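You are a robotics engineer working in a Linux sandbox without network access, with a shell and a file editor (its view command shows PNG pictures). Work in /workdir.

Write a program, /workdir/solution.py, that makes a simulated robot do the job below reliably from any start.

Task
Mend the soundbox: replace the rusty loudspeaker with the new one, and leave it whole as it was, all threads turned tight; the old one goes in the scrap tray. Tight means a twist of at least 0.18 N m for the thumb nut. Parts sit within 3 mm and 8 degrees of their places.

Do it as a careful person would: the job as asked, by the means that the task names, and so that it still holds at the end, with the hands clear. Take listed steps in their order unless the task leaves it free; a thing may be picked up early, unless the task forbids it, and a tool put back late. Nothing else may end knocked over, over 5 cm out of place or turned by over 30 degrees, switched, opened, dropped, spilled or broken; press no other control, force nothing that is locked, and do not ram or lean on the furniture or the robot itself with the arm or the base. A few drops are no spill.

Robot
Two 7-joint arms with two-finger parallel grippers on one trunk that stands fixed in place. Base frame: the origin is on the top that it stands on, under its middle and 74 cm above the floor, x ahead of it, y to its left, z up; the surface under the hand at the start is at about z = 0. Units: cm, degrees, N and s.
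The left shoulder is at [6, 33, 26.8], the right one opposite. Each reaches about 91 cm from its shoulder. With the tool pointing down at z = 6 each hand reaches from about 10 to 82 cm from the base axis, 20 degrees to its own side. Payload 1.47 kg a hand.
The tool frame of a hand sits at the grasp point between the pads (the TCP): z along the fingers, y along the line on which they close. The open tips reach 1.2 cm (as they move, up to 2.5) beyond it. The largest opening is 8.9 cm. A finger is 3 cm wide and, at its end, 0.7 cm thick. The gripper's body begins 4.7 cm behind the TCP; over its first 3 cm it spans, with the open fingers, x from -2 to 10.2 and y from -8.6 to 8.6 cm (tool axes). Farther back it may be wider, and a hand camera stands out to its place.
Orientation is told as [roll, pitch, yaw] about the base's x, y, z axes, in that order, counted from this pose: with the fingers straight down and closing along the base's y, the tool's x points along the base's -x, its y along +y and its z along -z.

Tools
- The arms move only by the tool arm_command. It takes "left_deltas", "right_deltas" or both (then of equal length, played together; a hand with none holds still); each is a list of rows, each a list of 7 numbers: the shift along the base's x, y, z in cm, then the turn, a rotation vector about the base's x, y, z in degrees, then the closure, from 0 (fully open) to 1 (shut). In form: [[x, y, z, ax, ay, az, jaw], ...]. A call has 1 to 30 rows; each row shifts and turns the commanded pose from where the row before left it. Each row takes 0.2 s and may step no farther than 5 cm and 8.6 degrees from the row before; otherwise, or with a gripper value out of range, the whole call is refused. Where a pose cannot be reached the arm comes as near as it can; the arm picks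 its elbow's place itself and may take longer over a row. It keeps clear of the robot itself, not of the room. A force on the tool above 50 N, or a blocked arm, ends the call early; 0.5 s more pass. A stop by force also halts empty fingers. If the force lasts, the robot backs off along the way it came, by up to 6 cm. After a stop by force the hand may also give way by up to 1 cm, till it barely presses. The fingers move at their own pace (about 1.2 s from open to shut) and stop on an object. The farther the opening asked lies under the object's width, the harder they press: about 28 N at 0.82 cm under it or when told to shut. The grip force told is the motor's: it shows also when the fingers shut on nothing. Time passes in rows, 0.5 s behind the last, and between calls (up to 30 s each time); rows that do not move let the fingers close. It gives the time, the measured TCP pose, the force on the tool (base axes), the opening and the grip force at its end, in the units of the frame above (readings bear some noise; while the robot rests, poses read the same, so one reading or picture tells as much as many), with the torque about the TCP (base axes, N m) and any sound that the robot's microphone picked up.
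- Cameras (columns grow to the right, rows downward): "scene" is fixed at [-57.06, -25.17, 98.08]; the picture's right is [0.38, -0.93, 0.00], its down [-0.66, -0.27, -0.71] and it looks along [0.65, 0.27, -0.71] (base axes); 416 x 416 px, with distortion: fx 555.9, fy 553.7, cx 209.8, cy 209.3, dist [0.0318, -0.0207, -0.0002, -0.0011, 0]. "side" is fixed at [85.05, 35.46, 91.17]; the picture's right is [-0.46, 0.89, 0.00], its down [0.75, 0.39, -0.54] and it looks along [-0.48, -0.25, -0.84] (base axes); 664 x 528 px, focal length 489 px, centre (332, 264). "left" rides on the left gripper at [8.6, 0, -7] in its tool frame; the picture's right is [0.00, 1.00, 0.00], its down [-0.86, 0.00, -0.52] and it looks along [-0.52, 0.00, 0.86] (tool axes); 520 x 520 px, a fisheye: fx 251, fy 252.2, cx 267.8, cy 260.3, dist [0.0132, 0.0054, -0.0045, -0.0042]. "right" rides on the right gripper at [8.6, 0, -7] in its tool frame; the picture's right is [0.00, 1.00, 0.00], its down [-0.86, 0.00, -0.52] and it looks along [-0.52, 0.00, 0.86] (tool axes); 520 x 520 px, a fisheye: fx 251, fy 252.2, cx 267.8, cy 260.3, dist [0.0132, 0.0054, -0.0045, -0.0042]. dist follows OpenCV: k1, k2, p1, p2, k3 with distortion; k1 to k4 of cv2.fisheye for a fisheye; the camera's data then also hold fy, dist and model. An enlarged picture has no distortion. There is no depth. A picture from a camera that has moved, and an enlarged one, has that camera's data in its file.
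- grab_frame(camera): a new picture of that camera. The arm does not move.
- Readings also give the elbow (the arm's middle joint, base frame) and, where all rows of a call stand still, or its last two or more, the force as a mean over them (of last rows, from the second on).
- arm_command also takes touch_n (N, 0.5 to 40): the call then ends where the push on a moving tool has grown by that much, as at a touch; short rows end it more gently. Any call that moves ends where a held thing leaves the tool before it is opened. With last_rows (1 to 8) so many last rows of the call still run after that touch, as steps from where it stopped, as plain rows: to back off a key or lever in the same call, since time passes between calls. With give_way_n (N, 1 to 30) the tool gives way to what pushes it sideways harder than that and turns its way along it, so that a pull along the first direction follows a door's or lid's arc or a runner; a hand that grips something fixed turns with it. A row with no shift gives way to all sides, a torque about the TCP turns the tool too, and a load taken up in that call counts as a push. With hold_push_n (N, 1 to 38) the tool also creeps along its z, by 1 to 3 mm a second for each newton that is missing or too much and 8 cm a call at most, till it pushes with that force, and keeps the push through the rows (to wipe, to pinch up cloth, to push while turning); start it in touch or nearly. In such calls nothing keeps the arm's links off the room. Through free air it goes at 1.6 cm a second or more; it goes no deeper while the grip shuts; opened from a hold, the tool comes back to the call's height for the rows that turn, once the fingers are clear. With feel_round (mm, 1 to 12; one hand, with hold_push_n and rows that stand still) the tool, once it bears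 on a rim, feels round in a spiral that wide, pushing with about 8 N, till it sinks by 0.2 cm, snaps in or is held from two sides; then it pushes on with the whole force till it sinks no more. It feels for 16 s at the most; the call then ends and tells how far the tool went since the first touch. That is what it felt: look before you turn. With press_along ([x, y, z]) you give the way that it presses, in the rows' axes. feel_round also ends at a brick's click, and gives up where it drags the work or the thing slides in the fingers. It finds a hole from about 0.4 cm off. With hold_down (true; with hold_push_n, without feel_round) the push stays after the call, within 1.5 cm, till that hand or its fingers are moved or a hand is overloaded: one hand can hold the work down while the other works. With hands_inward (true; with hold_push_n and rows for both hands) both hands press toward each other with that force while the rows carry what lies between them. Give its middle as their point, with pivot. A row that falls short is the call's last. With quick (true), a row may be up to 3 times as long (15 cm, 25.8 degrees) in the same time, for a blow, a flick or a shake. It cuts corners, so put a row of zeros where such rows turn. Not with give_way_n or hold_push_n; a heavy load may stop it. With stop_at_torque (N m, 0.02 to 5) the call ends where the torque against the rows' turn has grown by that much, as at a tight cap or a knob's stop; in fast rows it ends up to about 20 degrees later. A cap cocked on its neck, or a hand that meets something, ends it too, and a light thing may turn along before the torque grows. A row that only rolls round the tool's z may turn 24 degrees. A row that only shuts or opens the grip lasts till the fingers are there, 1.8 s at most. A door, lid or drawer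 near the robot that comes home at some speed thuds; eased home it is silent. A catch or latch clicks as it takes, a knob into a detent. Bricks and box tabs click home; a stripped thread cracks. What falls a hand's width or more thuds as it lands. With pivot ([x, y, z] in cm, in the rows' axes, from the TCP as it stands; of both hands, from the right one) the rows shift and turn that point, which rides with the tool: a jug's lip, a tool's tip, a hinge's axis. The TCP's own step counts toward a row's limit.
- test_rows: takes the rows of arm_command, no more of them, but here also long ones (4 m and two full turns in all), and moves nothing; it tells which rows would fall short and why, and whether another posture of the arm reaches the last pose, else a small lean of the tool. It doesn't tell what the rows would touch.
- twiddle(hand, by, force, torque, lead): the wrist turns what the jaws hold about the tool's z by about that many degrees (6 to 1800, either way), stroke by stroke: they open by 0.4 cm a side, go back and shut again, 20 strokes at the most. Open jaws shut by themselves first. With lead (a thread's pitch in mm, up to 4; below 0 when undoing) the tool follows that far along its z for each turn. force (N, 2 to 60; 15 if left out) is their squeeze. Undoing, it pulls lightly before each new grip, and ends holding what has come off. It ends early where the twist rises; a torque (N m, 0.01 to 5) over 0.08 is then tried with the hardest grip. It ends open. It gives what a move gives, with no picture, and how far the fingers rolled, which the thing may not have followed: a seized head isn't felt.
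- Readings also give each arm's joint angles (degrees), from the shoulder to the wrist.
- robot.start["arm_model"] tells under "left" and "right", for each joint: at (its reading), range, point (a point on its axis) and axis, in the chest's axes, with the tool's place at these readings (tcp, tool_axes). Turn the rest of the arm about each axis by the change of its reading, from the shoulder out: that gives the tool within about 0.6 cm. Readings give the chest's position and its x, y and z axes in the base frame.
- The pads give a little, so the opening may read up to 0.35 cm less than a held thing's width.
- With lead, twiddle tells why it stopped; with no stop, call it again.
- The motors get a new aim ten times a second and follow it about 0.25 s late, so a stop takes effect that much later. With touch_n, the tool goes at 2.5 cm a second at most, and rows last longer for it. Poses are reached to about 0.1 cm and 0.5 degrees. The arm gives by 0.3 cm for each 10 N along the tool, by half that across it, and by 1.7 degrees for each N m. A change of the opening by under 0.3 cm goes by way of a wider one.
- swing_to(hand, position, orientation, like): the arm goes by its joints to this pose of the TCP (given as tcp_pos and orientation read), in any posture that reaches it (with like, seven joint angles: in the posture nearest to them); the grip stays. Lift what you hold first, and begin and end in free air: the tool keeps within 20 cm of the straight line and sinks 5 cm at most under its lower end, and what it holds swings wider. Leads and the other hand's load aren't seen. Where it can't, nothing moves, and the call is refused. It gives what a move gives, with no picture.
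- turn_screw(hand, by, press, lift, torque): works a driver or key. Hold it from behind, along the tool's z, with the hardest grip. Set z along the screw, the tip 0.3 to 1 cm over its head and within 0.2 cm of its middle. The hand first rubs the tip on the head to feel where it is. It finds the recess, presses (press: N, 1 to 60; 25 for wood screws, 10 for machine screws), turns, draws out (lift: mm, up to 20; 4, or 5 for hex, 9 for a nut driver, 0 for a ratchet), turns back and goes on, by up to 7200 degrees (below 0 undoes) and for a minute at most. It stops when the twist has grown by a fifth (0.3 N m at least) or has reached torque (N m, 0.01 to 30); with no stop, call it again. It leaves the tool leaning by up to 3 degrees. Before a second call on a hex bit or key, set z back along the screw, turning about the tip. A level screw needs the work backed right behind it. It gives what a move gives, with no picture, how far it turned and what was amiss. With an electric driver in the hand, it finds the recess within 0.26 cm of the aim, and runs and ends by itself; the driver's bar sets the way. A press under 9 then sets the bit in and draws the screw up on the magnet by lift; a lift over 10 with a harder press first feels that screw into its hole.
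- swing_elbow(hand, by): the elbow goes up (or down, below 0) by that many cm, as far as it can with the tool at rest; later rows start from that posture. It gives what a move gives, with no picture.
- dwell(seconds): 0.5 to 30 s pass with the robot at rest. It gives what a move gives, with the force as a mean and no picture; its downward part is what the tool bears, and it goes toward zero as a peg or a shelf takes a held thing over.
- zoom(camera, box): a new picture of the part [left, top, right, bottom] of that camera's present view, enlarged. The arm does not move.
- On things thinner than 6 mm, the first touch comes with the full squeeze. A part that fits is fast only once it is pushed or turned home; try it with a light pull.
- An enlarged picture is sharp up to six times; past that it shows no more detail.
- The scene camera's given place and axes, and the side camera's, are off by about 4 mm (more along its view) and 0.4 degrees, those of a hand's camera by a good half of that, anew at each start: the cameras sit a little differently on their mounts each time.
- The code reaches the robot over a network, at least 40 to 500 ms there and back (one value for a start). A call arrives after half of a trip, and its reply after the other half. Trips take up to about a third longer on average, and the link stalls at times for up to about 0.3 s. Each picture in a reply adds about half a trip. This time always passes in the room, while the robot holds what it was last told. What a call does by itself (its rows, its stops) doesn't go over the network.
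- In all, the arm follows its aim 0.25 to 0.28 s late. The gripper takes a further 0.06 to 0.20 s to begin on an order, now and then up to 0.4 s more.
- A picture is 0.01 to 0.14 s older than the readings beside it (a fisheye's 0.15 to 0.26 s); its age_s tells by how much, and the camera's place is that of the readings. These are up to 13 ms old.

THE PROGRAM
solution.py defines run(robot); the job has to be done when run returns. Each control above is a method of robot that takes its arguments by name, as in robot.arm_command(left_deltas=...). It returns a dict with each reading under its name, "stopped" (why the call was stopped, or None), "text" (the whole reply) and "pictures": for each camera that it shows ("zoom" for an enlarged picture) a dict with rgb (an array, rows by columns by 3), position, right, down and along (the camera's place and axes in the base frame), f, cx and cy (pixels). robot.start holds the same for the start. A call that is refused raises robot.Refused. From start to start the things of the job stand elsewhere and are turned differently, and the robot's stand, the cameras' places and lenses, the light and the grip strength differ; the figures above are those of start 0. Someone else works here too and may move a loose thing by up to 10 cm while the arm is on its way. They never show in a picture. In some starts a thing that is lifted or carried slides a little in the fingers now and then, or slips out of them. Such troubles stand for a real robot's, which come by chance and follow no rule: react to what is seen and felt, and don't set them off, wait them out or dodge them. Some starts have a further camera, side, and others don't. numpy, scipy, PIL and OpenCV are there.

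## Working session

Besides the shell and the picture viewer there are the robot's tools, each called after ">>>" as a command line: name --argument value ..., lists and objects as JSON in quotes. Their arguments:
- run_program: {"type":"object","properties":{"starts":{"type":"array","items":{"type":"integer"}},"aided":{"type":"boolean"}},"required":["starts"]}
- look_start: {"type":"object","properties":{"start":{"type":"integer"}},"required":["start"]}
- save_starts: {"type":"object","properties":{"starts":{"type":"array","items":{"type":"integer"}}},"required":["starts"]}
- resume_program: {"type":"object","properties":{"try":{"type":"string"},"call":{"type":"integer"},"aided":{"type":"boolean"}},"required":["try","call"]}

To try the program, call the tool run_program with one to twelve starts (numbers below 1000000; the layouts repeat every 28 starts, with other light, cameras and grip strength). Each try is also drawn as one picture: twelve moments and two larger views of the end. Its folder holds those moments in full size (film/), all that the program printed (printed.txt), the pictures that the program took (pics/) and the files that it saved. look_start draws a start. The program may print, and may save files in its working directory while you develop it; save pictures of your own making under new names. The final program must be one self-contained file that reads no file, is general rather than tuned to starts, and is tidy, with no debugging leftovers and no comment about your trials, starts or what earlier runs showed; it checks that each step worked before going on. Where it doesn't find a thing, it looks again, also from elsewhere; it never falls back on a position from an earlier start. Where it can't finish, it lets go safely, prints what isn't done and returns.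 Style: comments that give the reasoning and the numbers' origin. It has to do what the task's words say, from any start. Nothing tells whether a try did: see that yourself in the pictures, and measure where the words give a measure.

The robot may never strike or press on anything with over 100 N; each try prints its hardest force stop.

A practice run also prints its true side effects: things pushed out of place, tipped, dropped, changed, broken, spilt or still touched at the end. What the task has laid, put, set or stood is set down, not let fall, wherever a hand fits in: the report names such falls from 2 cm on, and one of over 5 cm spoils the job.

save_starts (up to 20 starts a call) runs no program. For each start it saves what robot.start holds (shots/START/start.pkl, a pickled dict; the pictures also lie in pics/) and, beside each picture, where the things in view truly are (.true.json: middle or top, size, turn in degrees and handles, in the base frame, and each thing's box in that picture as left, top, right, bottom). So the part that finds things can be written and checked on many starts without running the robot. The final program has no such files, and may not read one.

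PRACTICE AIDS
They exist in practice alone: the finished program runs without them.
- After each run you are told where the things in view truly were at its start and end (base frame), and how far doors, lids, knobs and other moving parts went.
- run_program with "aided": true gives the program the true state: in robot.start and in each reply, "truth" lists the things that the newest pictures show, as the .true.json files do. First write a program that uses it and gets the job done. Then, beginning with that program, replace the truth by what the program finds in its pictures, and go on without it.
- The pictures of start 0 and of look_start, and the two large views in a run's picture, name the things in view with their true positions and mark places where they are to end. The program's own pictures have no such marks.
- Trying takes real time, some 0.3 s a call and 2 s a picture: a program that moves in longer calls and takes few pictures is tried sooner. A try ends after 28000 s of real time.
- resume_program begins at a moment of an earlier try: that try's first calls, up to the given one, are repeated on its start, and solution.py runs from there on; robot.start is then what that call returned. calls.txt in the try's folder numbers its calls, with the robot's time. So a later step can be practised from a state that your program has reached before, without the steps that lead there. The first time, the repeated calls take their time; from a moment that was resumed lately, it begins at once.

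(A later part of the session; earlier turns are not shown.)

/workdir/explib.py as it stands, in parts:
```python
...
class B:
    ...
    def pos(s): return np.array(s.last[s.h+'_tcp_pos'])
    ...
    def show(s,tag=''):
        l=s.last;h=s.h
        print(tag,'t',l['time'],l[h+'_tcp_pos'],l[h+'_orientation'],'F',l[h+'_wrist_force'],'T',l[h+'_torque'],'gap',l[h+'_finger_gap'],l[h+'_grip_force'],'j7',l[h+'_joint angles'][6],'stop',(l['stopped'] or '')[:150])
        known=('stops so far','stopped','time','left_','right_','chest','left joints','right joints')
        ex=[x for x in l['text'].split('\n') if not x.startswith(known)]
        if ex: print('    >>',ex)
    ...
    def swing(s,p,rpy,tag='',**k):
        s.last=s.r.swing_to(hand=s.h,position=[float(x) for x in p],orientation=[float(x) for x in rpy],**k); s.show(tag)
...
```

>>> run_program --starts '[3,10,11,12,18,20]' --aided true

```text
start 3: the program ran to its end; ended at 18 s after 28 calls; force stops 0; side effects: none; picture: runs/011_start3/film.png
truly, at the start (base frame, cm): speaker panel middle [26.2, 18.1, 4.5], turned -83.0 degrees; new loudspeaker middle [56.2, 24.2, 2.0], turned -22.0 degrees; rear cover middle [26.2, 18.1, 5.7], turned -83.0 degrees; thumb nut middle [25.5, 24.0, 8.0], turned -83.0 degrees; thumb nut middle [26.9, 12.3, 8.0], turned -83.0 degrees; pod scrap top [16.3, -9.4, 0.4], turned -145.0 degrees; leaflet middle [50.7, -9.2, 13.3], turned -131.0 degrees; spares board middle [56.3, 36.2, 0.8], turned -124.0 degrees
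truly, at the end (base frame, cm): speaker panel middle [26.2, 18.1, 4.5], turned -83.0 degrees; new loudspeaker middle [56.2, 24.2, 2.0], turned -22.0 degrees; rear cover middle [26.2, 18.1, 5.7], turned -83.0 degrees; thumb nut middle [25.5, 24.0, 8.0], turned -83.0 degrees; thumb nut middle [26.9, 12.3, 8.0], turned -83.0 degrees; pod scrap top [16.3, -9.4, 0.4], turned -145.0 degrees; leaflet middle [50.7, -9.2, 13.3], turned -131.0 degrees; scrap tray middle [16.3, -9.4, 1.5], turned -145.0 degrees
 t 1.7 [32.17, 49.99, 40.0] [0.0, 0.0, 0.0] F [-0.2, 0.1, 0.0] T [0.0, 0.03, 0.0] gap 8.9 0.0 j7 137.2 stop 
 t 1.7 [52.99, 0.62, 40.09] [0.1, 0.0, 0.0] F [0.5, -0.4, 0.0] T [0.03, 0.04, -0.01] gap 8.9 0.1 j7 -139.1 stop 
 t 6.5 [25.89, -28.1, 39.76] [-0.1, 0.0, -19.8] F [0.5, 0.0, -0.8] T [0.04, 0.0, -0.01] gap 8.9 0.1 j7 -151.2 stop 
 t 8.9 [25.97, 28.14, 39.96] [0.1, -0.1, -44.8] F [-0.1, 0.1, 0.5] T [0.02, -0.02, -0.02] gap 8.9 0.0 j7 118.0 stop 
TEST left panel 133 25 'every row is in reach'
TEST left panel -47 25 'every row is in reach'
TEST left nutA 142 29 'every row is in reach'
TEST left nutA -38 29 'every row is in reach'
TEST left nutB 122 21 'every row is in reach'
TEST left nutB -58 21 'every row is in reach'
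TEST left new 168 51 'every row is in reach'
TEST left new -12 51 'every row is in reach'
TEST left tray 111 44 'every row is in reach'
TEST left tray -69 44 'every row is in reach'
TEST right panel 29 55 'every row is in reach'
TEST right panel -151 55 'every row is in reach'
TEST right nutA 32 50 'every row is in reach'
TEST right nutA -148 50 'every row is in reach'
TEST right nutB 26 60 'right hand would fall short: row 4, 5 (row 4: the arm would meet the other arm; short by 4.6 cm and 5.0 degrees; another posture of the arm reaches the last pose)'
TEST right nutB -154 60 "right hand would fall short: row 4, 5 (row 4: the arm would meet the robot's body; short by 4.9 cm and 21.0 degrees; another posture of the arm reaches the last pose)"
TEST right new 109 76 'right hand would fall short: row 4, 5 (row 4: the arm is stretched; short by 7.6 cm and 0.0 degrees; no clear posture reaches the last pose from here; it does with the tool turned by [28.0, -11.0, 0.0] degrees about the base axes)'
TEST right new -71 76 'right hand would fall short: row 4, 5 (row 4: the arm is stretched; short by 7.5 cm and 21.0 degrees; no clear posture reaches the last pose from here; it does with the tool turned by [28.0, -11.0, 0.0] degrees about the base axes)'
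TEST right tray -31 26 'every row is in reach'
TEST right tray 149 26 'every row is in reach'
dict_keys(['stopped', 'text', 'every row is in reach', 'truth', 'pictures'])

start 10: the program ran to its end; ended at 11 s after 28 calls; force stops 0; side effects: none; picture: runs/011_start10/film.png
truly, at the start (base frame, cm): speaker panel middle [38.1, 16.0, 4.5], turned -62.0 degrees; new loudspeaker middle [39.5, 41.0, 2.0], turned -98.0 degrees; rear cover middle [38.1, 16.0, 5.7], turned -62.0 degrees; thumb nut middle [35.3, 21.2, 8.0], turned -62.0 degrees; thumb nut middle [40.9, 10.8, 8.0], turned -62.0 degrees; pod scrap top [48.1, -15.2, 0.4], turned -120.0 degrees; leaflet middle [61.7, 24.8, 13.3], turned -92.0 degrees; scrap tray middle [48.1, -15.2, 1.5], turned -120.0 degrees; spares board middle [33.1, 45.8, 0.8], turned -108.0 degrees
truly, at the end (base frame, cm): speaker panel middle [38.1, 16.0, 4.5], turned -62.0 degrees; new loudspeaker middle [39.5, 41.0, 2.0], turned -98.0 degrees; rear cover middle [38.1, 16.0, 5.7], turned -62.0 degrees; thumb nut middle [35.3, 21.2, 8.0], turned -62.0 degrees; thumb nut middle [40.9, 10.8, 8.0], turned -62.0 degrees; pod scrap top [48.1, -15.2, 0.4], turned -120.0 degrees; spares board middle [33.1, 45.8, 0.8], turned -108.0 degrees
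3, 39.96] [0.0, 0.0, -45.2] F [-1.0, 0.0, -0.1] T [-0.07, 0.03, 0.0] gap 8.85 0.0 j7 -165.0 stop 
    >> ['head pan, tilt: [9.7, 56.8]']
TEST left panel 146 36 'every row is in reach'
TEST left panel -34 36 "left hand would fall short: row 2, 3, 4, 5 (row 2: the arm would meet the robot's body; short by 3.3 cm and 25.0 degrees; another posture of the arm reaches the last pose)"
TEST left nutA 150 41 'every row is in reach'
TEST left nutA -30 41 "left hand would fall short: row 2, 3, 4, 5 (row 2: the arm would meet the robot's body; short by 4.1 cm and 27.0 degrees; another posture of the arm reaches the last pose)"
TEST left nutB 140 32 'every row is in reach'
TEST left nutB -40 32 "left hand would fall short: row 2, 3, 4, 5 (row 2: the arm would meet the robot's body; short by 2.8 cm and 24.0 degrees; another posture of the arm reaches the last pose)"
TEST left new 69 34 'left hand would fall short: row 3, 4, 5 (row 3: joint 2, 7 at its end (1 is at the shoulder); short by 2.8 cm and 6.0 degrees; another posture of the arm reaches the last pose)'
TEST left new -111 34 "left hand would fall short: row 2, 3, 4, 5 (row 2: the arm would meet the robot's body; short by 4.2 cm and 36.0 degrees; another posture of the arm reaches the last pose)"
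TEST left tray 109 64 'left hand would fall short: row 3, 4, 5 (row 3: joint 1, 7 at its end (1 is at the shoulder); short by 6.4 cm and 9.0 degrees; another posture of the arm reaches the last pose)'
TEST left tray -71 64 'left hand would fall short: row 2, 3, 4, 5 (row 2: joint 1, 7 at its end (1 is at the shoulder); short by 11.5 cm and 56.0 degrees; another posture of the arm reaches the last pose)'
TEST right panel 61 59 'every row is in reach'
TEST right panel -119 59 'every row is in reach'
TEST right nutA 67 56 'every row is in reach'
TEST right nutA -113 56 'every row is in reach'
TEST right nutB 56 62 'every row is in reach'
TEST right nutB -124 62 'every row is in reach'
TEST right new 16 81 'right hand would fall short: row 4, 5 (row 4: the arm would meet the other arm; short by 15.8 cm and 17.0 degrees; no clear posture reaches the last pose from here)'
TEST right new -164 81 'right hand would fall short: row 4, 5 (row 4: the arm would meet the other arm; short by 15.2 cm and 53.0 degrees; no clear posture reaches the last pose from here)'
TEST right tray 37 46 'every row is in reach'
TEST right tray -143 46 'every row is in reach'
dict_keys(['stopped', 'text', 'every row is in reach', 'truth', 'pictures'])

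start 11: the program crashed; ended at 10 s after 8 calls; force stops 0; side effects: none; picture: runs/011_start11/film.png
truly, at the start (base frame, cm): speaker panel middle [22.2, 20.2, 4.5], turned -166.0 degrees; new loudspeaker middle [46.2, 43.4, 3.2], turned -171.0 degrees; rear cover middle [22.2, 20.2, 5.7], turned -166.0 degrees; thumb nut middle [27.9, 21.6, 8.0], turned -166.0 degrees; thumb nut middle [16.5, 18.7, 8.0], turned -166.0 degrees; pod scrap top [10.1, -10.0, 0.4], turned -137.0 degrees; leaflet middle [50.6, 6.6, 13.3], turned -131.0 degrees; spares board middle [42.7, 42.1, 0.8], turned -146.0 degrees
truly, at the end (base frame, cm): speaker panel middle [22.2, 20.2, 4.5], turned -166.0 degrees; new loudspeaker middle [46.2, 43.4, 3.2], turned -171.0 degrees; rear cover middle [22.2, 20.2, 5.7], turned -166.0 degrees; thumb nut middle [27.9, 21.6, 8.0], turned -166.0 degrees; thumb nut middle [16.5, 18.7, 8.0], turned -166.0 degrees; pod scrap top [10.1, -10.0, 0.4], turned -137.0 degrees; leaflet middle [50.6, 6.6, 13.3], turned -131.0 degrees
 t 1.7 [36.85, 49.55, 39.97] [0.0, 0.0, 0.0] F [-0.3, 0.3, 0.8] T [0.02, -0.01, 0.0] gap 8.89 0.1 j7 149.5 stop 
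 t 1.7 [46.22, 0.53, 40.01] [0.0, 0.1, 0.0] F [-0.2, -0.1, -0.4] T [0.02, -0.01, 0.01] gap 8.89 0.0 j7 -138.7 stop 
 t 5.9 [26.07, -28.14, 40.02] [0.2, -0.3, -20.3] F [-0.3, 0.1, 0.4] T [-0.02, 0.0, 0.0] gap 8.89 0.1 j7 -141.4 stop 
 t 8.5 [25.95, 27.88, 39.88] [0.3, 0.1, -45.2] F [-0.5, -1.1, -0.8] T [0.03, -0.01, -0.02] gap 8.89 0.1 j7 129.8 stop 
Traceback (most recent call last):
  File "solution.py", line 71, in run
    sites=[('panel',c,7,P['yaw']),('nutA',c+5.9*u,10,P['yaw']),('nutB',c-5.9*u,10,P['yaw']),('new',tr['new loudspeaker']['centre'][:2],4.3,tr['new loudspeaker']['yaw']),('tray',tr['scrap tray']['centre'][:2],4.7,tr['scrap tray']['yaw'])]
                                                                                                                                                                                 ~~^^^^^^^^^^^^^^
KeyError: 'scrap tray'

start 12: the program ran to its end; ended at 12 s after 28 calls; force stops 0; side effects: none; picture: runs/011_start12/film.png
truly, at the start (base frame, cm): speaker panel middle [19.3, -13.2, 4.5], turned -54.0 degrees; new loudspeaker middle [25.6, 21.3, 2.8], turned -110.0 degrees; rear cover middle [19.3, -13.2, 5.7], turned -54.0 degrees; thumb nut middle [15.8, -8.4, 8.0], turned -54.0 degrees; thumb nut middle [22.8, -17.9, 8.0], turned -54.0 degrees; pod scrap top [25.1, -47.2, 0.4], turned -109.0 degrees; leaflet middle [50.9, -8.2, 13.3], turned -94.0 degrees; scrap tray middle [25.1, -47.2, 1.5], turned -109.0 degrees; spares board middle [22.0, 16.0, 0.8], turned -117.0 degrees
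truly, at the end (base frame, cm): speaker panel middle [19.3, -13.2, 4.5], turned -54.0 degrees; new loudspeaker middle [25.6, 21.3, 2.8], turned -110.0 degrees; rear cover middle [19.3, -13.2, 5.7], turned -54.0 degrees; thumb nut middle [15.8, -8.4, 8.0], turned -54.0 degrees; thumb nut middle [22.8, -17.9, 8.0], turned -54.0 degrees; pod scrap top [25.1, -47.2, 0.4], turned -109.0 degrees; spares board middle [22.0, 16.0, 0.8], turned -117.0 degrees; leaflet middle [50.9, -8.2, 13.3], turned -94.0 degrees; scrap tray middle [25.1, -47.2, 1.5], turned -109.0 degrees
osture of the arm reaches the last pose)"
TEST left tray 148 82 'left hand would fall short: row 3, 4, 5 (row 3: the arm would meet the other arm; short by 15.9 cm and 15.0 degrees; no clear posture reaches the last pose from here)'
TEST left tray -32 82 'left hand would fall short: row 2, 3, 4, 5 (row 2: joint 1, 7 at its end (1 is at the shoulder); short by 12.8 cm and 48.0 degrees; no clear posture reaches the last pose from here)'
TEST right panel 70 24 "right hand would fall short: row 3, 4, 5 (row 3: the arm would meet the robot's body; short by 5.1 cm and 6.0 degrees; another posture of the arm reaches the last pose)"
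TEST right panel -110 24 'right hand would fall short: row 3, 4, 5 (row 3: joint 1, 2 at its end (1 is at the shoulder); short by 3.4 cm and 27.0 degrees; another posture of the arm reaches the last pose)'
TEST right nutA 84 23 "right hand would fall short: row 3, 4, 5 (row 3: the arm would meet the robot's body; short by 1.9 cm and 3.0 degrees; another posture of the arm reaches the last pose)"
TEST right nutA -96 23 'right hand would fall short: row 3, 4, 5 (row 3: joint 1, 2 at its end (1 is at the shoulder); short by 4.1 cm and 39.0 degrees; another posture of the arm reaches the last pose)'
TEST right nutB 58 26 "right hand would fall short: row 3, 4, 5 (row 3: the arm would meet the robot's body; short by 5.4 cm and 6.0 degrees; another posture of the arm reaches the last pose)"
TEST right nutB -122 26 'right hand would fall short: row 3, 4, 5 (row 3: joint 1, 2 at its end (1 is at the shoulder); short by 1.1 cm and 8.0 degrees; another posture of the arm reaches the last pose)'
TEST right new 0 58 "right hand would fall short: row 2, 3, 4, 5 (row 2: the arm would meet the robot's body; short by 11.1 cm and 19.0 degrees; another posture of the arm reaches the last pose)"
TEST right new 180 58 'right hand would fall short: row 3, 4, 5 (row 3: the arm would meet the other arm; short by 3.1 cm and 5.0 degrees; another posture of the arm reaches the last pose)'
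TEST right tray 108 24 'right hand would fall short: row 4, 5 (row 4: joint 2, 7 at its end (1 is at the shoulder); short by 0.3 cm and 1.0 degrees; another posture of the arm reaches the last pose)'
TEST right tray -72 24 "right hand would fall short: row 2, 3, 4, 5 (row 2: the arm would meet the robot's body; short by 2.0 cm and 19.0 degrees; another posture of the arm reaches the last pose)"
dict_keys(['stopped', 'text', 'right hand would fall short', 'truth', 'pictures'])

start 18: the program ran to its end; ended at 12 s after 28 calls; force stops 0; side effects: pressed on wally- with the arm or base; picture: runs/011_start18/film.png
truly, at the start (base frame, cm): speaker panel middle [16.0, -10.3, 4.5], turned -89.0 degrees; new loudspeaker middle [21.4, 15.6, 2.6], turned -91.0 degrees; rear cover middle [16.0, -10.3, 5.7], turned -89.0 degrees; thumb nut middle [15.9, -4.4, 8.0], turned -89.0 degrees; thumb nut middle [16.1, -16.2, 8.0], turned -89.0 degrees; pod scrap top [37.3, -35.2, 0.4], turned -109.0 degrees; leaflet middle [47.8, 6.0, 13.3], turned -96.0 degrees; scrap tray middle [37.3, -35.2, 1.5], turned -109.0 degrees
truly, at the end (base frame, cm): speaker panel middle [16.0, -10.3, 4.5], turned -89.0 degrees; new loudspeaker middle [21.4, 15.6, 2.6], turned -91.0 degrees; rear cover middle [16.0, -10.3, 5.7], turned -89.0 degrees; thumb nut middle [15.9, -4.4, 8.0], turned -89.0 degrees; thumb nut middle [16.1, -16.2, 8.0], turned -89.0 degrees; pod scrap top [37.3, -35.2, 0.4], turned -109.0 degrees; leaflet middle [47.8, 6.0, 13.3], turned -96.0 degrees; spares board middle [20.1, 24.5, 0.8], turned -110.0 degrees; scrap tray middle [37.3, -35.2, 1.5], turned -109.0 degrees
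clear posture reaches the last pose from here; it does with the tool turned by [-26.0, -16.0, 0.0] degrees about the base axes)'
TEST left tray -44 75 'left hand would fall short: row 2, 3, 4, 5 (row 2: joint 1, 7 at its end (1 is at the shoulder); short by 13.1 cm and 51.0 degrees; no clear posture reaches the last pose from here; it does with the tool turned by [-26.0, -16.0, 0.0] degrees about the base axes)'
TEST right panel 25 25 "right hand would fall short: row 3, 4, 5 (row 3: the arm would meet the robot's body; short by 5.6 cm and 14.0 degrees; another posture of the arm reaches the last pose)"
TEST right panel -155 25 'right hand would fall short: row 3, 4, 5 (row 3: joint 1, 2 at its end (1 is at the shoulder); short by 1.8 cm and 16.0 degrees; another posture of the arm reaches the last pose)'
TEST right nutA 32 20 'right hand would fall short: row 3, 4, 5 (row 3: joint 2 at its end (1 is at the shoulder); short by 5.3 cm and 15.0 degrees; another posture of the arm reaches the last pose)'
TEST right nutA -148 20 'right hand would fall short: row 3, 4, 5 (row 3: joint 1, 2 at its end (1 is at the shoulder); short by 3.2 cm and 30.0 degrees; another posture of the arm reaches the last pose)'
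TEST right nutB 20 30 "right hand would fall short: row 3, 4, 5 (row 3: the arm would meet the robot's body; short by 7.1 cm and 16.0 degrees; another posture of the arm reaches the last pose)"
TEST right nutB -160 30 'right hand would fall short: row 4, 5 (row 4: joint 1, 2, 7 at its end (1 is at the shoulder); short by 7.8 cm and 60.0 degrees; another posture of the arm reaches the last pose)'
TEST right new 17 51 "right hand would fall short: row 2, 3, 4, 5 (row 2: the arm would meet the robot's body; short by 8.1 cm and 12.0 degrees; another posture of the arm reaches the last pose)"
TEST right new -163 51 "right hand would fall short: row 2, 3, 4, 5 (row 2: the arm would meet the robot's body; short by 11.9 cm and 62.0 degrees; another posture of the arm reaches the last pose)"
TEST right tray 75 31 'right hand would fall short: row 3, 4, 5 (row 3: joint 2, 7 at its end (1 is at the shoulder); short by 1.0 cm and 3.0 degrees; another posture of the arm reaches the last pose)'
TEST right tray -105 31 "right hand would fall short: row 2, 3, 4, 5 (row 2: the arm would meet the robot's body; short by 2.9 cm and 33.0 degrees; another posture of the arm reaches the last pose)"
dict_keys(['stopped', 'text', 'right hand would fall short', 'truth', 'pictures'])

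start 20: the program ran to its end; ended at 12 s after 28 calls; force stops 0; side effects: none; picture: runs/011_start20/film.png
truly, at the start (base frame, cm): speaker panel middle [15.4, -11.9, 4.5], turned -94.0 degrees; new loudspeaker middle [15.7, 19.6, 2.5], turned -169.0 degrees; rear cover middle [15.4, -11.9, 5.7], turned -94.0 degrees; thumb nut middle [15.8, -6.0, 8.0], turned -94.0 degrees; thumb nut middle [15.0, -17.8, 8.0], turned -94.0 degrees; pod scrap top [22.0, -47.4, 0.4], turned -60.0 degrees; leaflet middle [39.5, -3.7, 13.3], turned -84.0 degrees; scrap tray middle [22.0, -47.4, 1.5], turned -60.0 degrees; spares board middle [11.9, 12.6, 0.8], turned -104.0 degrees
truly, at the end (base frame, cm): speaker panel middle [15.4, -11.9, 4.5], turned -94.0 degrees; new loudspeaker middle [15.7, 19.6, 2.5], turned -169.0 degrees; rear cover middle [15.4, -11.9, 5.7], turned -94.0 degrees; thumb nut middle [15.8, -6.0, 8.0], turned -94.0 degrees; thumb nut middle [15.0, -17.8, 8.0], turned -94.0 degrees; pod scrap top [22.0, -47.4, 0.4], turned -60.0 degrees; leaflet middle [39.5, -3.7, 13.3], turned -84.0 degrees; scrap tray middle [22.0, -47.4, 1.5], turned -60.0 degrees; spares board middle [11.9, 12.6, 0.8], turned -104.0 degrees
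hes the last pose)'
TEST left tray -161 82 'left hand would fall short: row 1, 2, 3, 4, 5 (row 1: joint 1, 7 at its end (1 is at the shoulder); short by 2.1 cm and 13.0 degrees; no clear posture reaches the last pose from here)'
TEST left tray 19 82 'left hand would fall short: row 2, 3, 4, 5 (row 2: joint 1, 7 at its end (1 is at the shoulder); short by 8.1 cm and 24.0 degrees; no clear posture reaches the last pose from here)'
TEST right panel 20 23 "right hand would fall short: row 3, 4, 5 (row 3: the arm would meet the robot's body; short by 5.6 cm and 15.0 degrees; another posture of the arm reaches the last pose)"
TEST right panel -160 23 'right hand would fall short: row 3, 4, 5 (row 3: joint 1, 2 at its end (1 is at the shoulder); short by 1.8 cm and 16.0 degrees; another posture of the arm reaches the last pose)'
TEST right nutA 27 18 'right hand would fall short: row 3, 4, 5 (row 3: joint 2 at its end (1 is at the shoulder); short by 5.2 cm and 15.0 degrees; another posture of the arm reaches the last pose)'
TEST right nutA -153 18 'right hand would fall short: row 3, 4, 5 (row 3: joint 1, 2 at its end (1 is at the shoulder); short by 3.1 cm and 31.0 degrees; another posture of the arm reaches the last pose)'
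TEST right nutB 16 29 "right hand would fall short: row 3, 4, 5 (row 3: the arm would meet the robot's body; short by 6.5 cm and 15.0 degrees; another posture of the arm reaches the last pose)"
TEST right nutB -164 29 'right hand would fall short: row 3, 4, 5 (row 3: joint 1, 2, 7 at its end (1 is at the shoulder); short by 0.4 cm and 4.0 degrees; another posture of the arm reaches the last pose)'
TEST right new -69 53 "right hand would fall short: row 2, 3, 4, 5 (row 2: the arm would meet the robot's body; short by 10.9 cm and 31.0 degrees; another posture of the arm reaches the last pose)"
TEST right new 111 53 "right hand would fall short: row 2, 3, 4, 5 (row 2: the arm would meet the robot's body; short by 2.1 cm and 1.0 degrees; another posture of the arm reaches the last pose)"
TEST right tray 162 22 "right hand would fall short: row 5 (row 5: the arm would meet the robot's body; short by 2.7 cm and 0.0 degrees; another posture of the arm reaches the last pose)"
TEST right tray -18 22 "right hand would fall short: row 3, 4, 5 (row 3: the arm would meet the robot's body; short by 6.4 cm and 49.0 degrees; another posture of the arm reaches the last pose)"
dict_keys(['stopped', 'text', 'right hand would fall short', 'truth', 'pictures'])
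```

```bash
cd /workdir; ls runs | tail -6;  tail -22 runs/*_start20/printed.txt | cut -c1-330
```

```text
011_start10
011_start11
011_start12
011_start18
011_start20
011_start3
    >> ['the left forearm leant on something, up to 59 N', 'hardest press of base, trunk or arm so far: 54 N']
TEST left panel 164 46 'left hand would fall short: row 5 (row 5: joint 1 at its end (1 is at the shoulder); short by 10.4 cm and 0.0 degrees; another posture of the arm reaches the last pose)'
TEST left panel -16 46 'left hand would fall short: row 2, 3, 4, 5 (row 2: joint 1, 7 at its end (1 is at the shoulder); short by 3.4 cm and 22.0 degrees; another posture of the arm reaches the last pose)'
TEST left nutA 166 52 'left hand would fall short: row 4, 5 (row 4: the arm would meet the other arm; short by 8.2 cm and 10.0 degrees; no clear posture reaches the last pose from here; it does with the tool turned by [-4.0, 14.0, 0.0] degrees about the base axes)'
TEST left nutA -14 52 'left hand would fall short: row 2, 3, 4, 5 (row 2: joint 1, 7 at its end (1 is at the shoulder); short by 4.2 cm and 24.0 degrees; no clear posture reaches the last pose from here; it does with the tool turned by [-14.0, -4.0, 0.0] degrees about the base axes)'
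TEST left nutB 162 40 'every row is in reach'
TEST left nutB -18 40 'left hand would fall short: row 2, 3, 4, 5 (row 2: joint 1, 7 at its end (1 is at the shoulder); short by 2.6 cm and 19.0 degrees; another posture of the arm reaches the last pose)'
TEST left new 65 17 'left hand would fall short: row 4, 5 (row 4: joint 2, 7 at its end (1 is at the shoulder); short by 3.4 cm and 16.0 degrees; another posture of the arm reaches the last pose)'
TEST left new -115 17 'left hand would fall short: row 2, 3, 4, 5 (row 2: joint 1, 7 at its end (1 is at the shoulder); short by 4.0 cm and 47.0 degrees; another posture of the arm reaches the last pose)'
TEST left tray -161 82 'left hand would fall short: row 1, 2, 3, 4, 5 (row 1: joint 1, 7 at its end (1 is at the shoulder); short by 2.1 cm and 13.0 degrees; no clear posture reaches the last pose from here)'
TEST left tray 19 82 'left hand would fall short: row 2, 3, 4, 5 (row 2: joint 1, 7 at its end (1 is at the shoulder); short by 8.1 cm and 24.0 degrees; no clear posture reaches the last pose from here)'
TEST right panel 20 23 "right hand would fall short: row 3, 4, 5 (row 3: the arm would meet the robot's body; short by 5.6 cm and 15.0 degrees; another posture of the arm reaches the last pose)"
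TEST right panel -160 23 'right hand would fall short: row 3, 4, 5 (row 3: joint 1, 2 at its end (1 is at the shoulder); short by 1.8 cm and 16.0 degrees; another posture of the arm reaches the last pose)'
TEST right nutA 27 18 'right hand would fall short: row 3, 4, 5 (row 3: joint 2 at its end (1 is at the shoulder); short by 5.2 cm and 15.0 degrees; another posture of the arm reaches the last pose)'
TEST right nutA -153 18 'right hand would fall short: row 3, 4, 5 (row 3: joint 1, 2 at its end (1 is at the shoulder); short by 3.1 cm and 31.0 degrees; another posture of the arm reaches the last pose)'
TEST right nutB 16 29 "right hand would fall short: row 3, 4, 5 (row 3: the arm would meet the robot's body; short by 6.5 cm and 15.0 degrees; another posture of the arm reaches the last pose)"
TEST right nutB -164 29 'right hand would fall short: row 3, 4, 5 (row 3: joint 1, 2, 7 at its end (1 is at the shoulder); short by 0.4 cm and 4.0 degrees; another posture of the arm reaches the last pose)'
TEST right new -69 53 "right hand would fall short: row 2, 3, 4, 5 (row 2: the arm would meet the robot's body; short by 10.9 cm and 31.0 degrees; another posture of the arm reaches the last pose)"
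TEST right new 111 53 "right hand would fall short: row 2, 3, 4, 5 (row 2: the arm would meet the robot's body; short by 2.1 cm and 1.0 degrees; another posture of the arm reaches the last pose)"
TEST right tray 162 22 "right hand would fall short: row 5 (row 5: the arm would meet the robot's body; short by 2.7 cm and 0.0 degrees; another posture of the arm reaches the last pose)"
TEST right tray -18 22 "right hand would fall short: row 3, 4, 5 (row 3: the arm would meet the robot's body; short by 6.4 cm and 49.0 degrees; another posture of the arm reaches the last pose)"
dict_keys(['stopped', 'text', 'right hand would fall short', 'truth', 'pictures'])
```

```bash
cd /workdir; python3 -c "
import pickle
for s in range(28):
    st=pickle.load(open(f'shots/{s}/start.pkl','rb'))
    print(s,[round(x) for x in st['left_joint angles']],[round(x) for x in st['left_elbow']],'|',[round(x) for x in st['right_joint angles']],[round(x) for x in st['right_elbow']],[ (k,v) for k,v in st.items() if 'head' in k], st['arm_model']['left']['axis'][6][2]>0,st['arm_model']['right']['axis'][6][2]>0)
"; grep -v TEST runs/011_start18/printed.txt | cut -c1-250
```

```text
0 [-39, -34, 31, 131, 17, 80, 164] [-2, 23, 53] | [26, -2, 6, 116, 0, 66, -149] [10, -31, 56] [] True False
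1 [48, -28, -27, 132, -13, 74, -152] [1, 41, 55] | [45, -15, -7, 116, -2, 79, -141] [5, -35, 57] [] True False
2 [92, -53, -64, 126, -46, 86, -134] [11, 55, 46] | [36, -9, 4, 109, 1, 80, -140] [6, -32, 57] [] True False
3 [-56, -35, 19, 141, 11, 73, 136] [1, 21, 54] | [17, 22, 23, 87, -9, 73, -139] [20, -27, 52] [] True False
4 [-54, -41, 22, 128, 14, 91, 143] [-2, 19, 52] | [27, 11, 14, 100, -3, 70, -138] [14, -27, 55] [] True False
5 [-34, -24, 2, 119, 1, 85, 148] [0, 29, 56] | [46, 6, 4, 99, 0, 75, -130] [11, -27, 55] [] True False
6 [-77, -22, 55, 124, 19, 70, 149] [8, 24, 55] | [26, 10, 14, 101, -2, 69, -138] [14, -28, 55] [] True False
7 [-50, -23, 13, 118, 5, 84, 141] [3, 27, 56] | [33, 11, 10, 89, -2, 80, -137] [15, -27, 54] [] True False
8 [80, -55, -46, 121, -37, 101, -139] [6, 55, 47] | [29, 2, 5, 108, 0, 71, -145] [11, -29, 56] [] True False
9 [-50, -35, 16, 126, 9, 88, 143] [-1, 22, 54] | [46, 4, 3, 94, 0, 82, -131] [11, -28, 56] [] True False
10 [63, -44, -38, 133, -25, 86, -144] [1, 50, 50] | [43, -6, 0, 112, 0, 74, -138] [7, -32, 56] [('head pan, tilt', [9.7, 56.8])] True False
11 [-35, -25, 6, 120, 2, 85, 149] [0, 28, 56] | [31, 9, 10, 92, -2, 79, -139] [14, -28, 55] [] True False
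12 [28, 10, 14, 99, -2, 71, -138] [14, 27, 55] | [-64, -25, 28, 126, 12, 76, 139] [5, -25, 55] [] True False
13 [-53, -42, 35, 134, 23, 83, 152] [-1, 18, 52] | [37, -6, 5, 115, 1, 71, -138] [7, -31, 56] [] True False
14 [-43, -25, 11, 126, 5, 79, 147] [1, 27, 56] | [32, 9, 9, 96, -2, 75, -139] [14, -27, 55] [] True False
15 [-80, -21, 59, 113, 18, 79, 154] [9, 25, 55] | [34, -8, 7, 110, 1, 77, -140] [7, -32, 56] [] True False
16 [90, -45, -56, 131, -36, 81, -129] [10, 52, 49] | [45, -15, -7, 117, -2, 78, -141] [5, -35, 57] [] True False
17 [72, -26, -46, 118, -19, 82, -148] [6, 43, 55] | [66, -13, -36, 118, -8, 73, -147] [8, -36, 56] [] True False
18 [32, 13, 12, 85, -3, 82, -136] [15, 26, 54] | [-65, -23, 29, 116, 11, 84, 141] [5, -25, 56] [] True False
19 [-43, -32, 9, 125, 5, 87, 145] [-2, 25, 54] | [31, 10, 11, 88, -2, 83, -139] [14, -27, 55] [] True False
20 [44, 5, 5, 101, 0, 74, -130] [11, 28, 56] | [-73, -22, 46, 128, 16, 68, 145] [7, -25, 55] [] True False
21 [-54, -34, 30, 127, 16, 83, 150] [1, 21, 54] | [28, 5, 9, 95, -1, 80, -142] [12, -29, 55] [] True False
22 [77, -33, -58, 126, -29, 75, -148] [7, 47, 53] | [38, -7, 4, 114, 0, 72, -138] [7, -31, 56] [] True False
23 [80, -30, -61, 126, -27, 72, -148] [8, 46, 54] | [33, -6, -4, 120, 0, 66, -151] [8, -32, 56] [] True False
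24 [-60, -34, 46, 128, 24, 78, 155] [3, 19, 53] | [34, -8, 7, 109, 1, 79, -140] [6, -32, 56] [] True False
25 [-54, -27, 32, 128, 14, 76, 151] [3, 24, 55] | [39, -11, 0, 115, 0, 76, -141] [6, -33, 57] [] True False
26 [80, -50, -43, 124, -32, 96, -134] [7, 53, 49] | [29, 2, 6, 95, 0, 83, -145] [11, -29, 56] [] True False
27 [-42, -24, 5, 119, 2, 85, 142] [1, 28, 56] | [31, 12, 11, 97, -2, 72, -137] [15, -26, 54] [] True False
 t 1.6 [46.11, -3.32, 39.91] [0.0, 0.0, -0.1] F [-0.1, -0.1, 0.0] T [0.01, 0.03, 0.02] gap 8.89 0.1 j7 -135.7 stop 
 t 1.6 [39.25, -50.63, 40.15] [0.0, 0.0, -0.1] F [0.4, 1.2, 0.2] T [0.02, 0.01, 0.01] gap 8.85 0.2 j7 142.3 stop 
 t 4.6 [26.08, -27.85, 39.93] [0.0, 0.1, -20.0] F [0.5, 0.1, 0.5] T [0.01, -0.02, 0.01] gap 8.85 0.0 j7 159.5 stop 
 t 9.1 [28.91, 23.02, 40.51] [0.1, -0.3, -39.6] F [0.4, -0.1, 0.9] T [0.03, 0.02, 0.0] gap 8.89 0.1 j7 -174.6 stop stopped in row 13 (left hand): the arm was blocked (forearm on something outside); the commanded pose is now the measured one
    >> ['the left forearm leant on something, up to 222 N', 'hardest press of base, trunk or arm so far: 221 N']
dict_keys(['stopped', 'text', 'right hand would fall short', 'truth', 'pictures'])
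```

View /workdir/runs/011_start18/film.png

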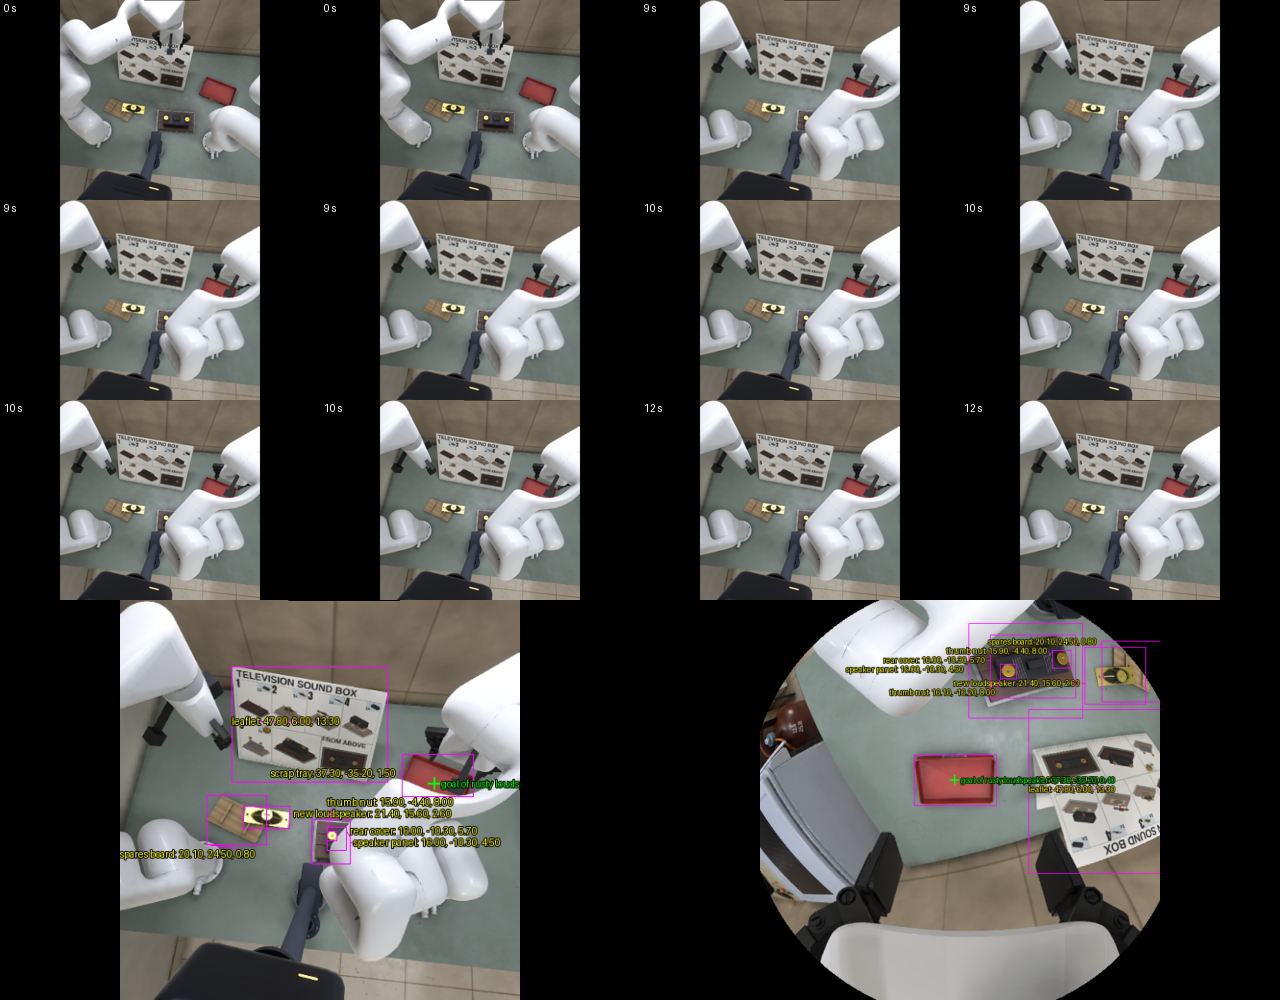

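```bash
cd /workdir
cat explib.py > solution.py; cat >> solution.py <<'E'
import json
def wrap(a): return (a+180)%360-180
LOG=open('log.txt','w')
def print(*a): LOG.write(' '.join(map(str,a))+'\n'); LOG.flush()
def canon(b,sg,az,r,z,rel):
    p=[6+r*math.cos(math.radians(az)),33*sg+r*math.sin(math.radians(az)),z]
    b.swing(p,[0,0,wrap(rel+az-180)],like=[-sg*az,-45,0,130,0,95,sg*rel]); print('   ',b.last[b.h+'_joint angles'],b.last[b.h+'_elbow'])
def run(robot):
    r=robot.start
    tr={t['name']:t for i,t in enumerate(r['truth'])}
    L=B(robot,'left'); Rr=B(robot,'right')
    rows={}
    for b,sg in((L,1),(Rr,-1)):
        p=b.pos(); n=5
        rows[b.h+'_deltas']=[[0,0,(38-p[2])/n,0,0,0,0]]*n
    r=robot.arm_command(**rows); L.last=Rr.last=r; L.show(); Rr.show()
    canon(Rr,-1,25,24,40,-110); canon(L,1,-25,24,40,110)
    for c in('left','right','scene'):
        r=robot.grab_frame(camera=c)
        for i,t in enumerate(r['truth']): tr[t['name']]=t
    json.dump(tr,open('truth.json','w'))
    P=tr['speaker panel']; c=np.array(P['centre'][:2]); a=np.radians(P['yaw']); u=np.array([np.cos(a),np.sin(a)])
    sites=[('panel',c,7,P['yaw']),('nutA',c+5.9*u,10,P['yaw']),('nutB',c-5.9*u,10,P['yaw']),('new',tr['new loudspeaker']['centre'][:2],4.3,tr['new loudspeaker']['yaw']),('tray',tr['pod scrap']['top'][:2],4.7,tr['pod scrap']['yaw'])]
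    for b,sg,o in((L,1,Rr),(Rr,-1,L)):
        canon(o,-sg,-sg*10,22,45,0); canon(b,sg,-sg*35,32,30,0); y0=-sg*35-180
        for name,xy,z,yaw in sites:
            az=math.degrees(math.atan2(xy[1]-33*sg,xy[0]-6)); res=''
            for rel in range(-135,136,45):
                y=rel+az-180
                d=np.array([xy[0],xy[1],20])-b.pos()
                rows=[[*(d/4),0,0,(y-y0)/4,0]]*4+[[0,0,z-20,0,0,0,0]]
                t=robot.test_rows(**{b.h+'_deltas':[[float(x) for x in r] for r in rows]})['text']
                res+='.' if 'every row' in t else 'O' if 'other arm' in t else 'B' if 'body' in t else 'S' if 'stretched' in t else 'J'
            print('TEST',b.h,name,round(float(np.hypot(xy[0]-6,xy[1]-33*sg))),res)
E
```

```text
(no output)
```

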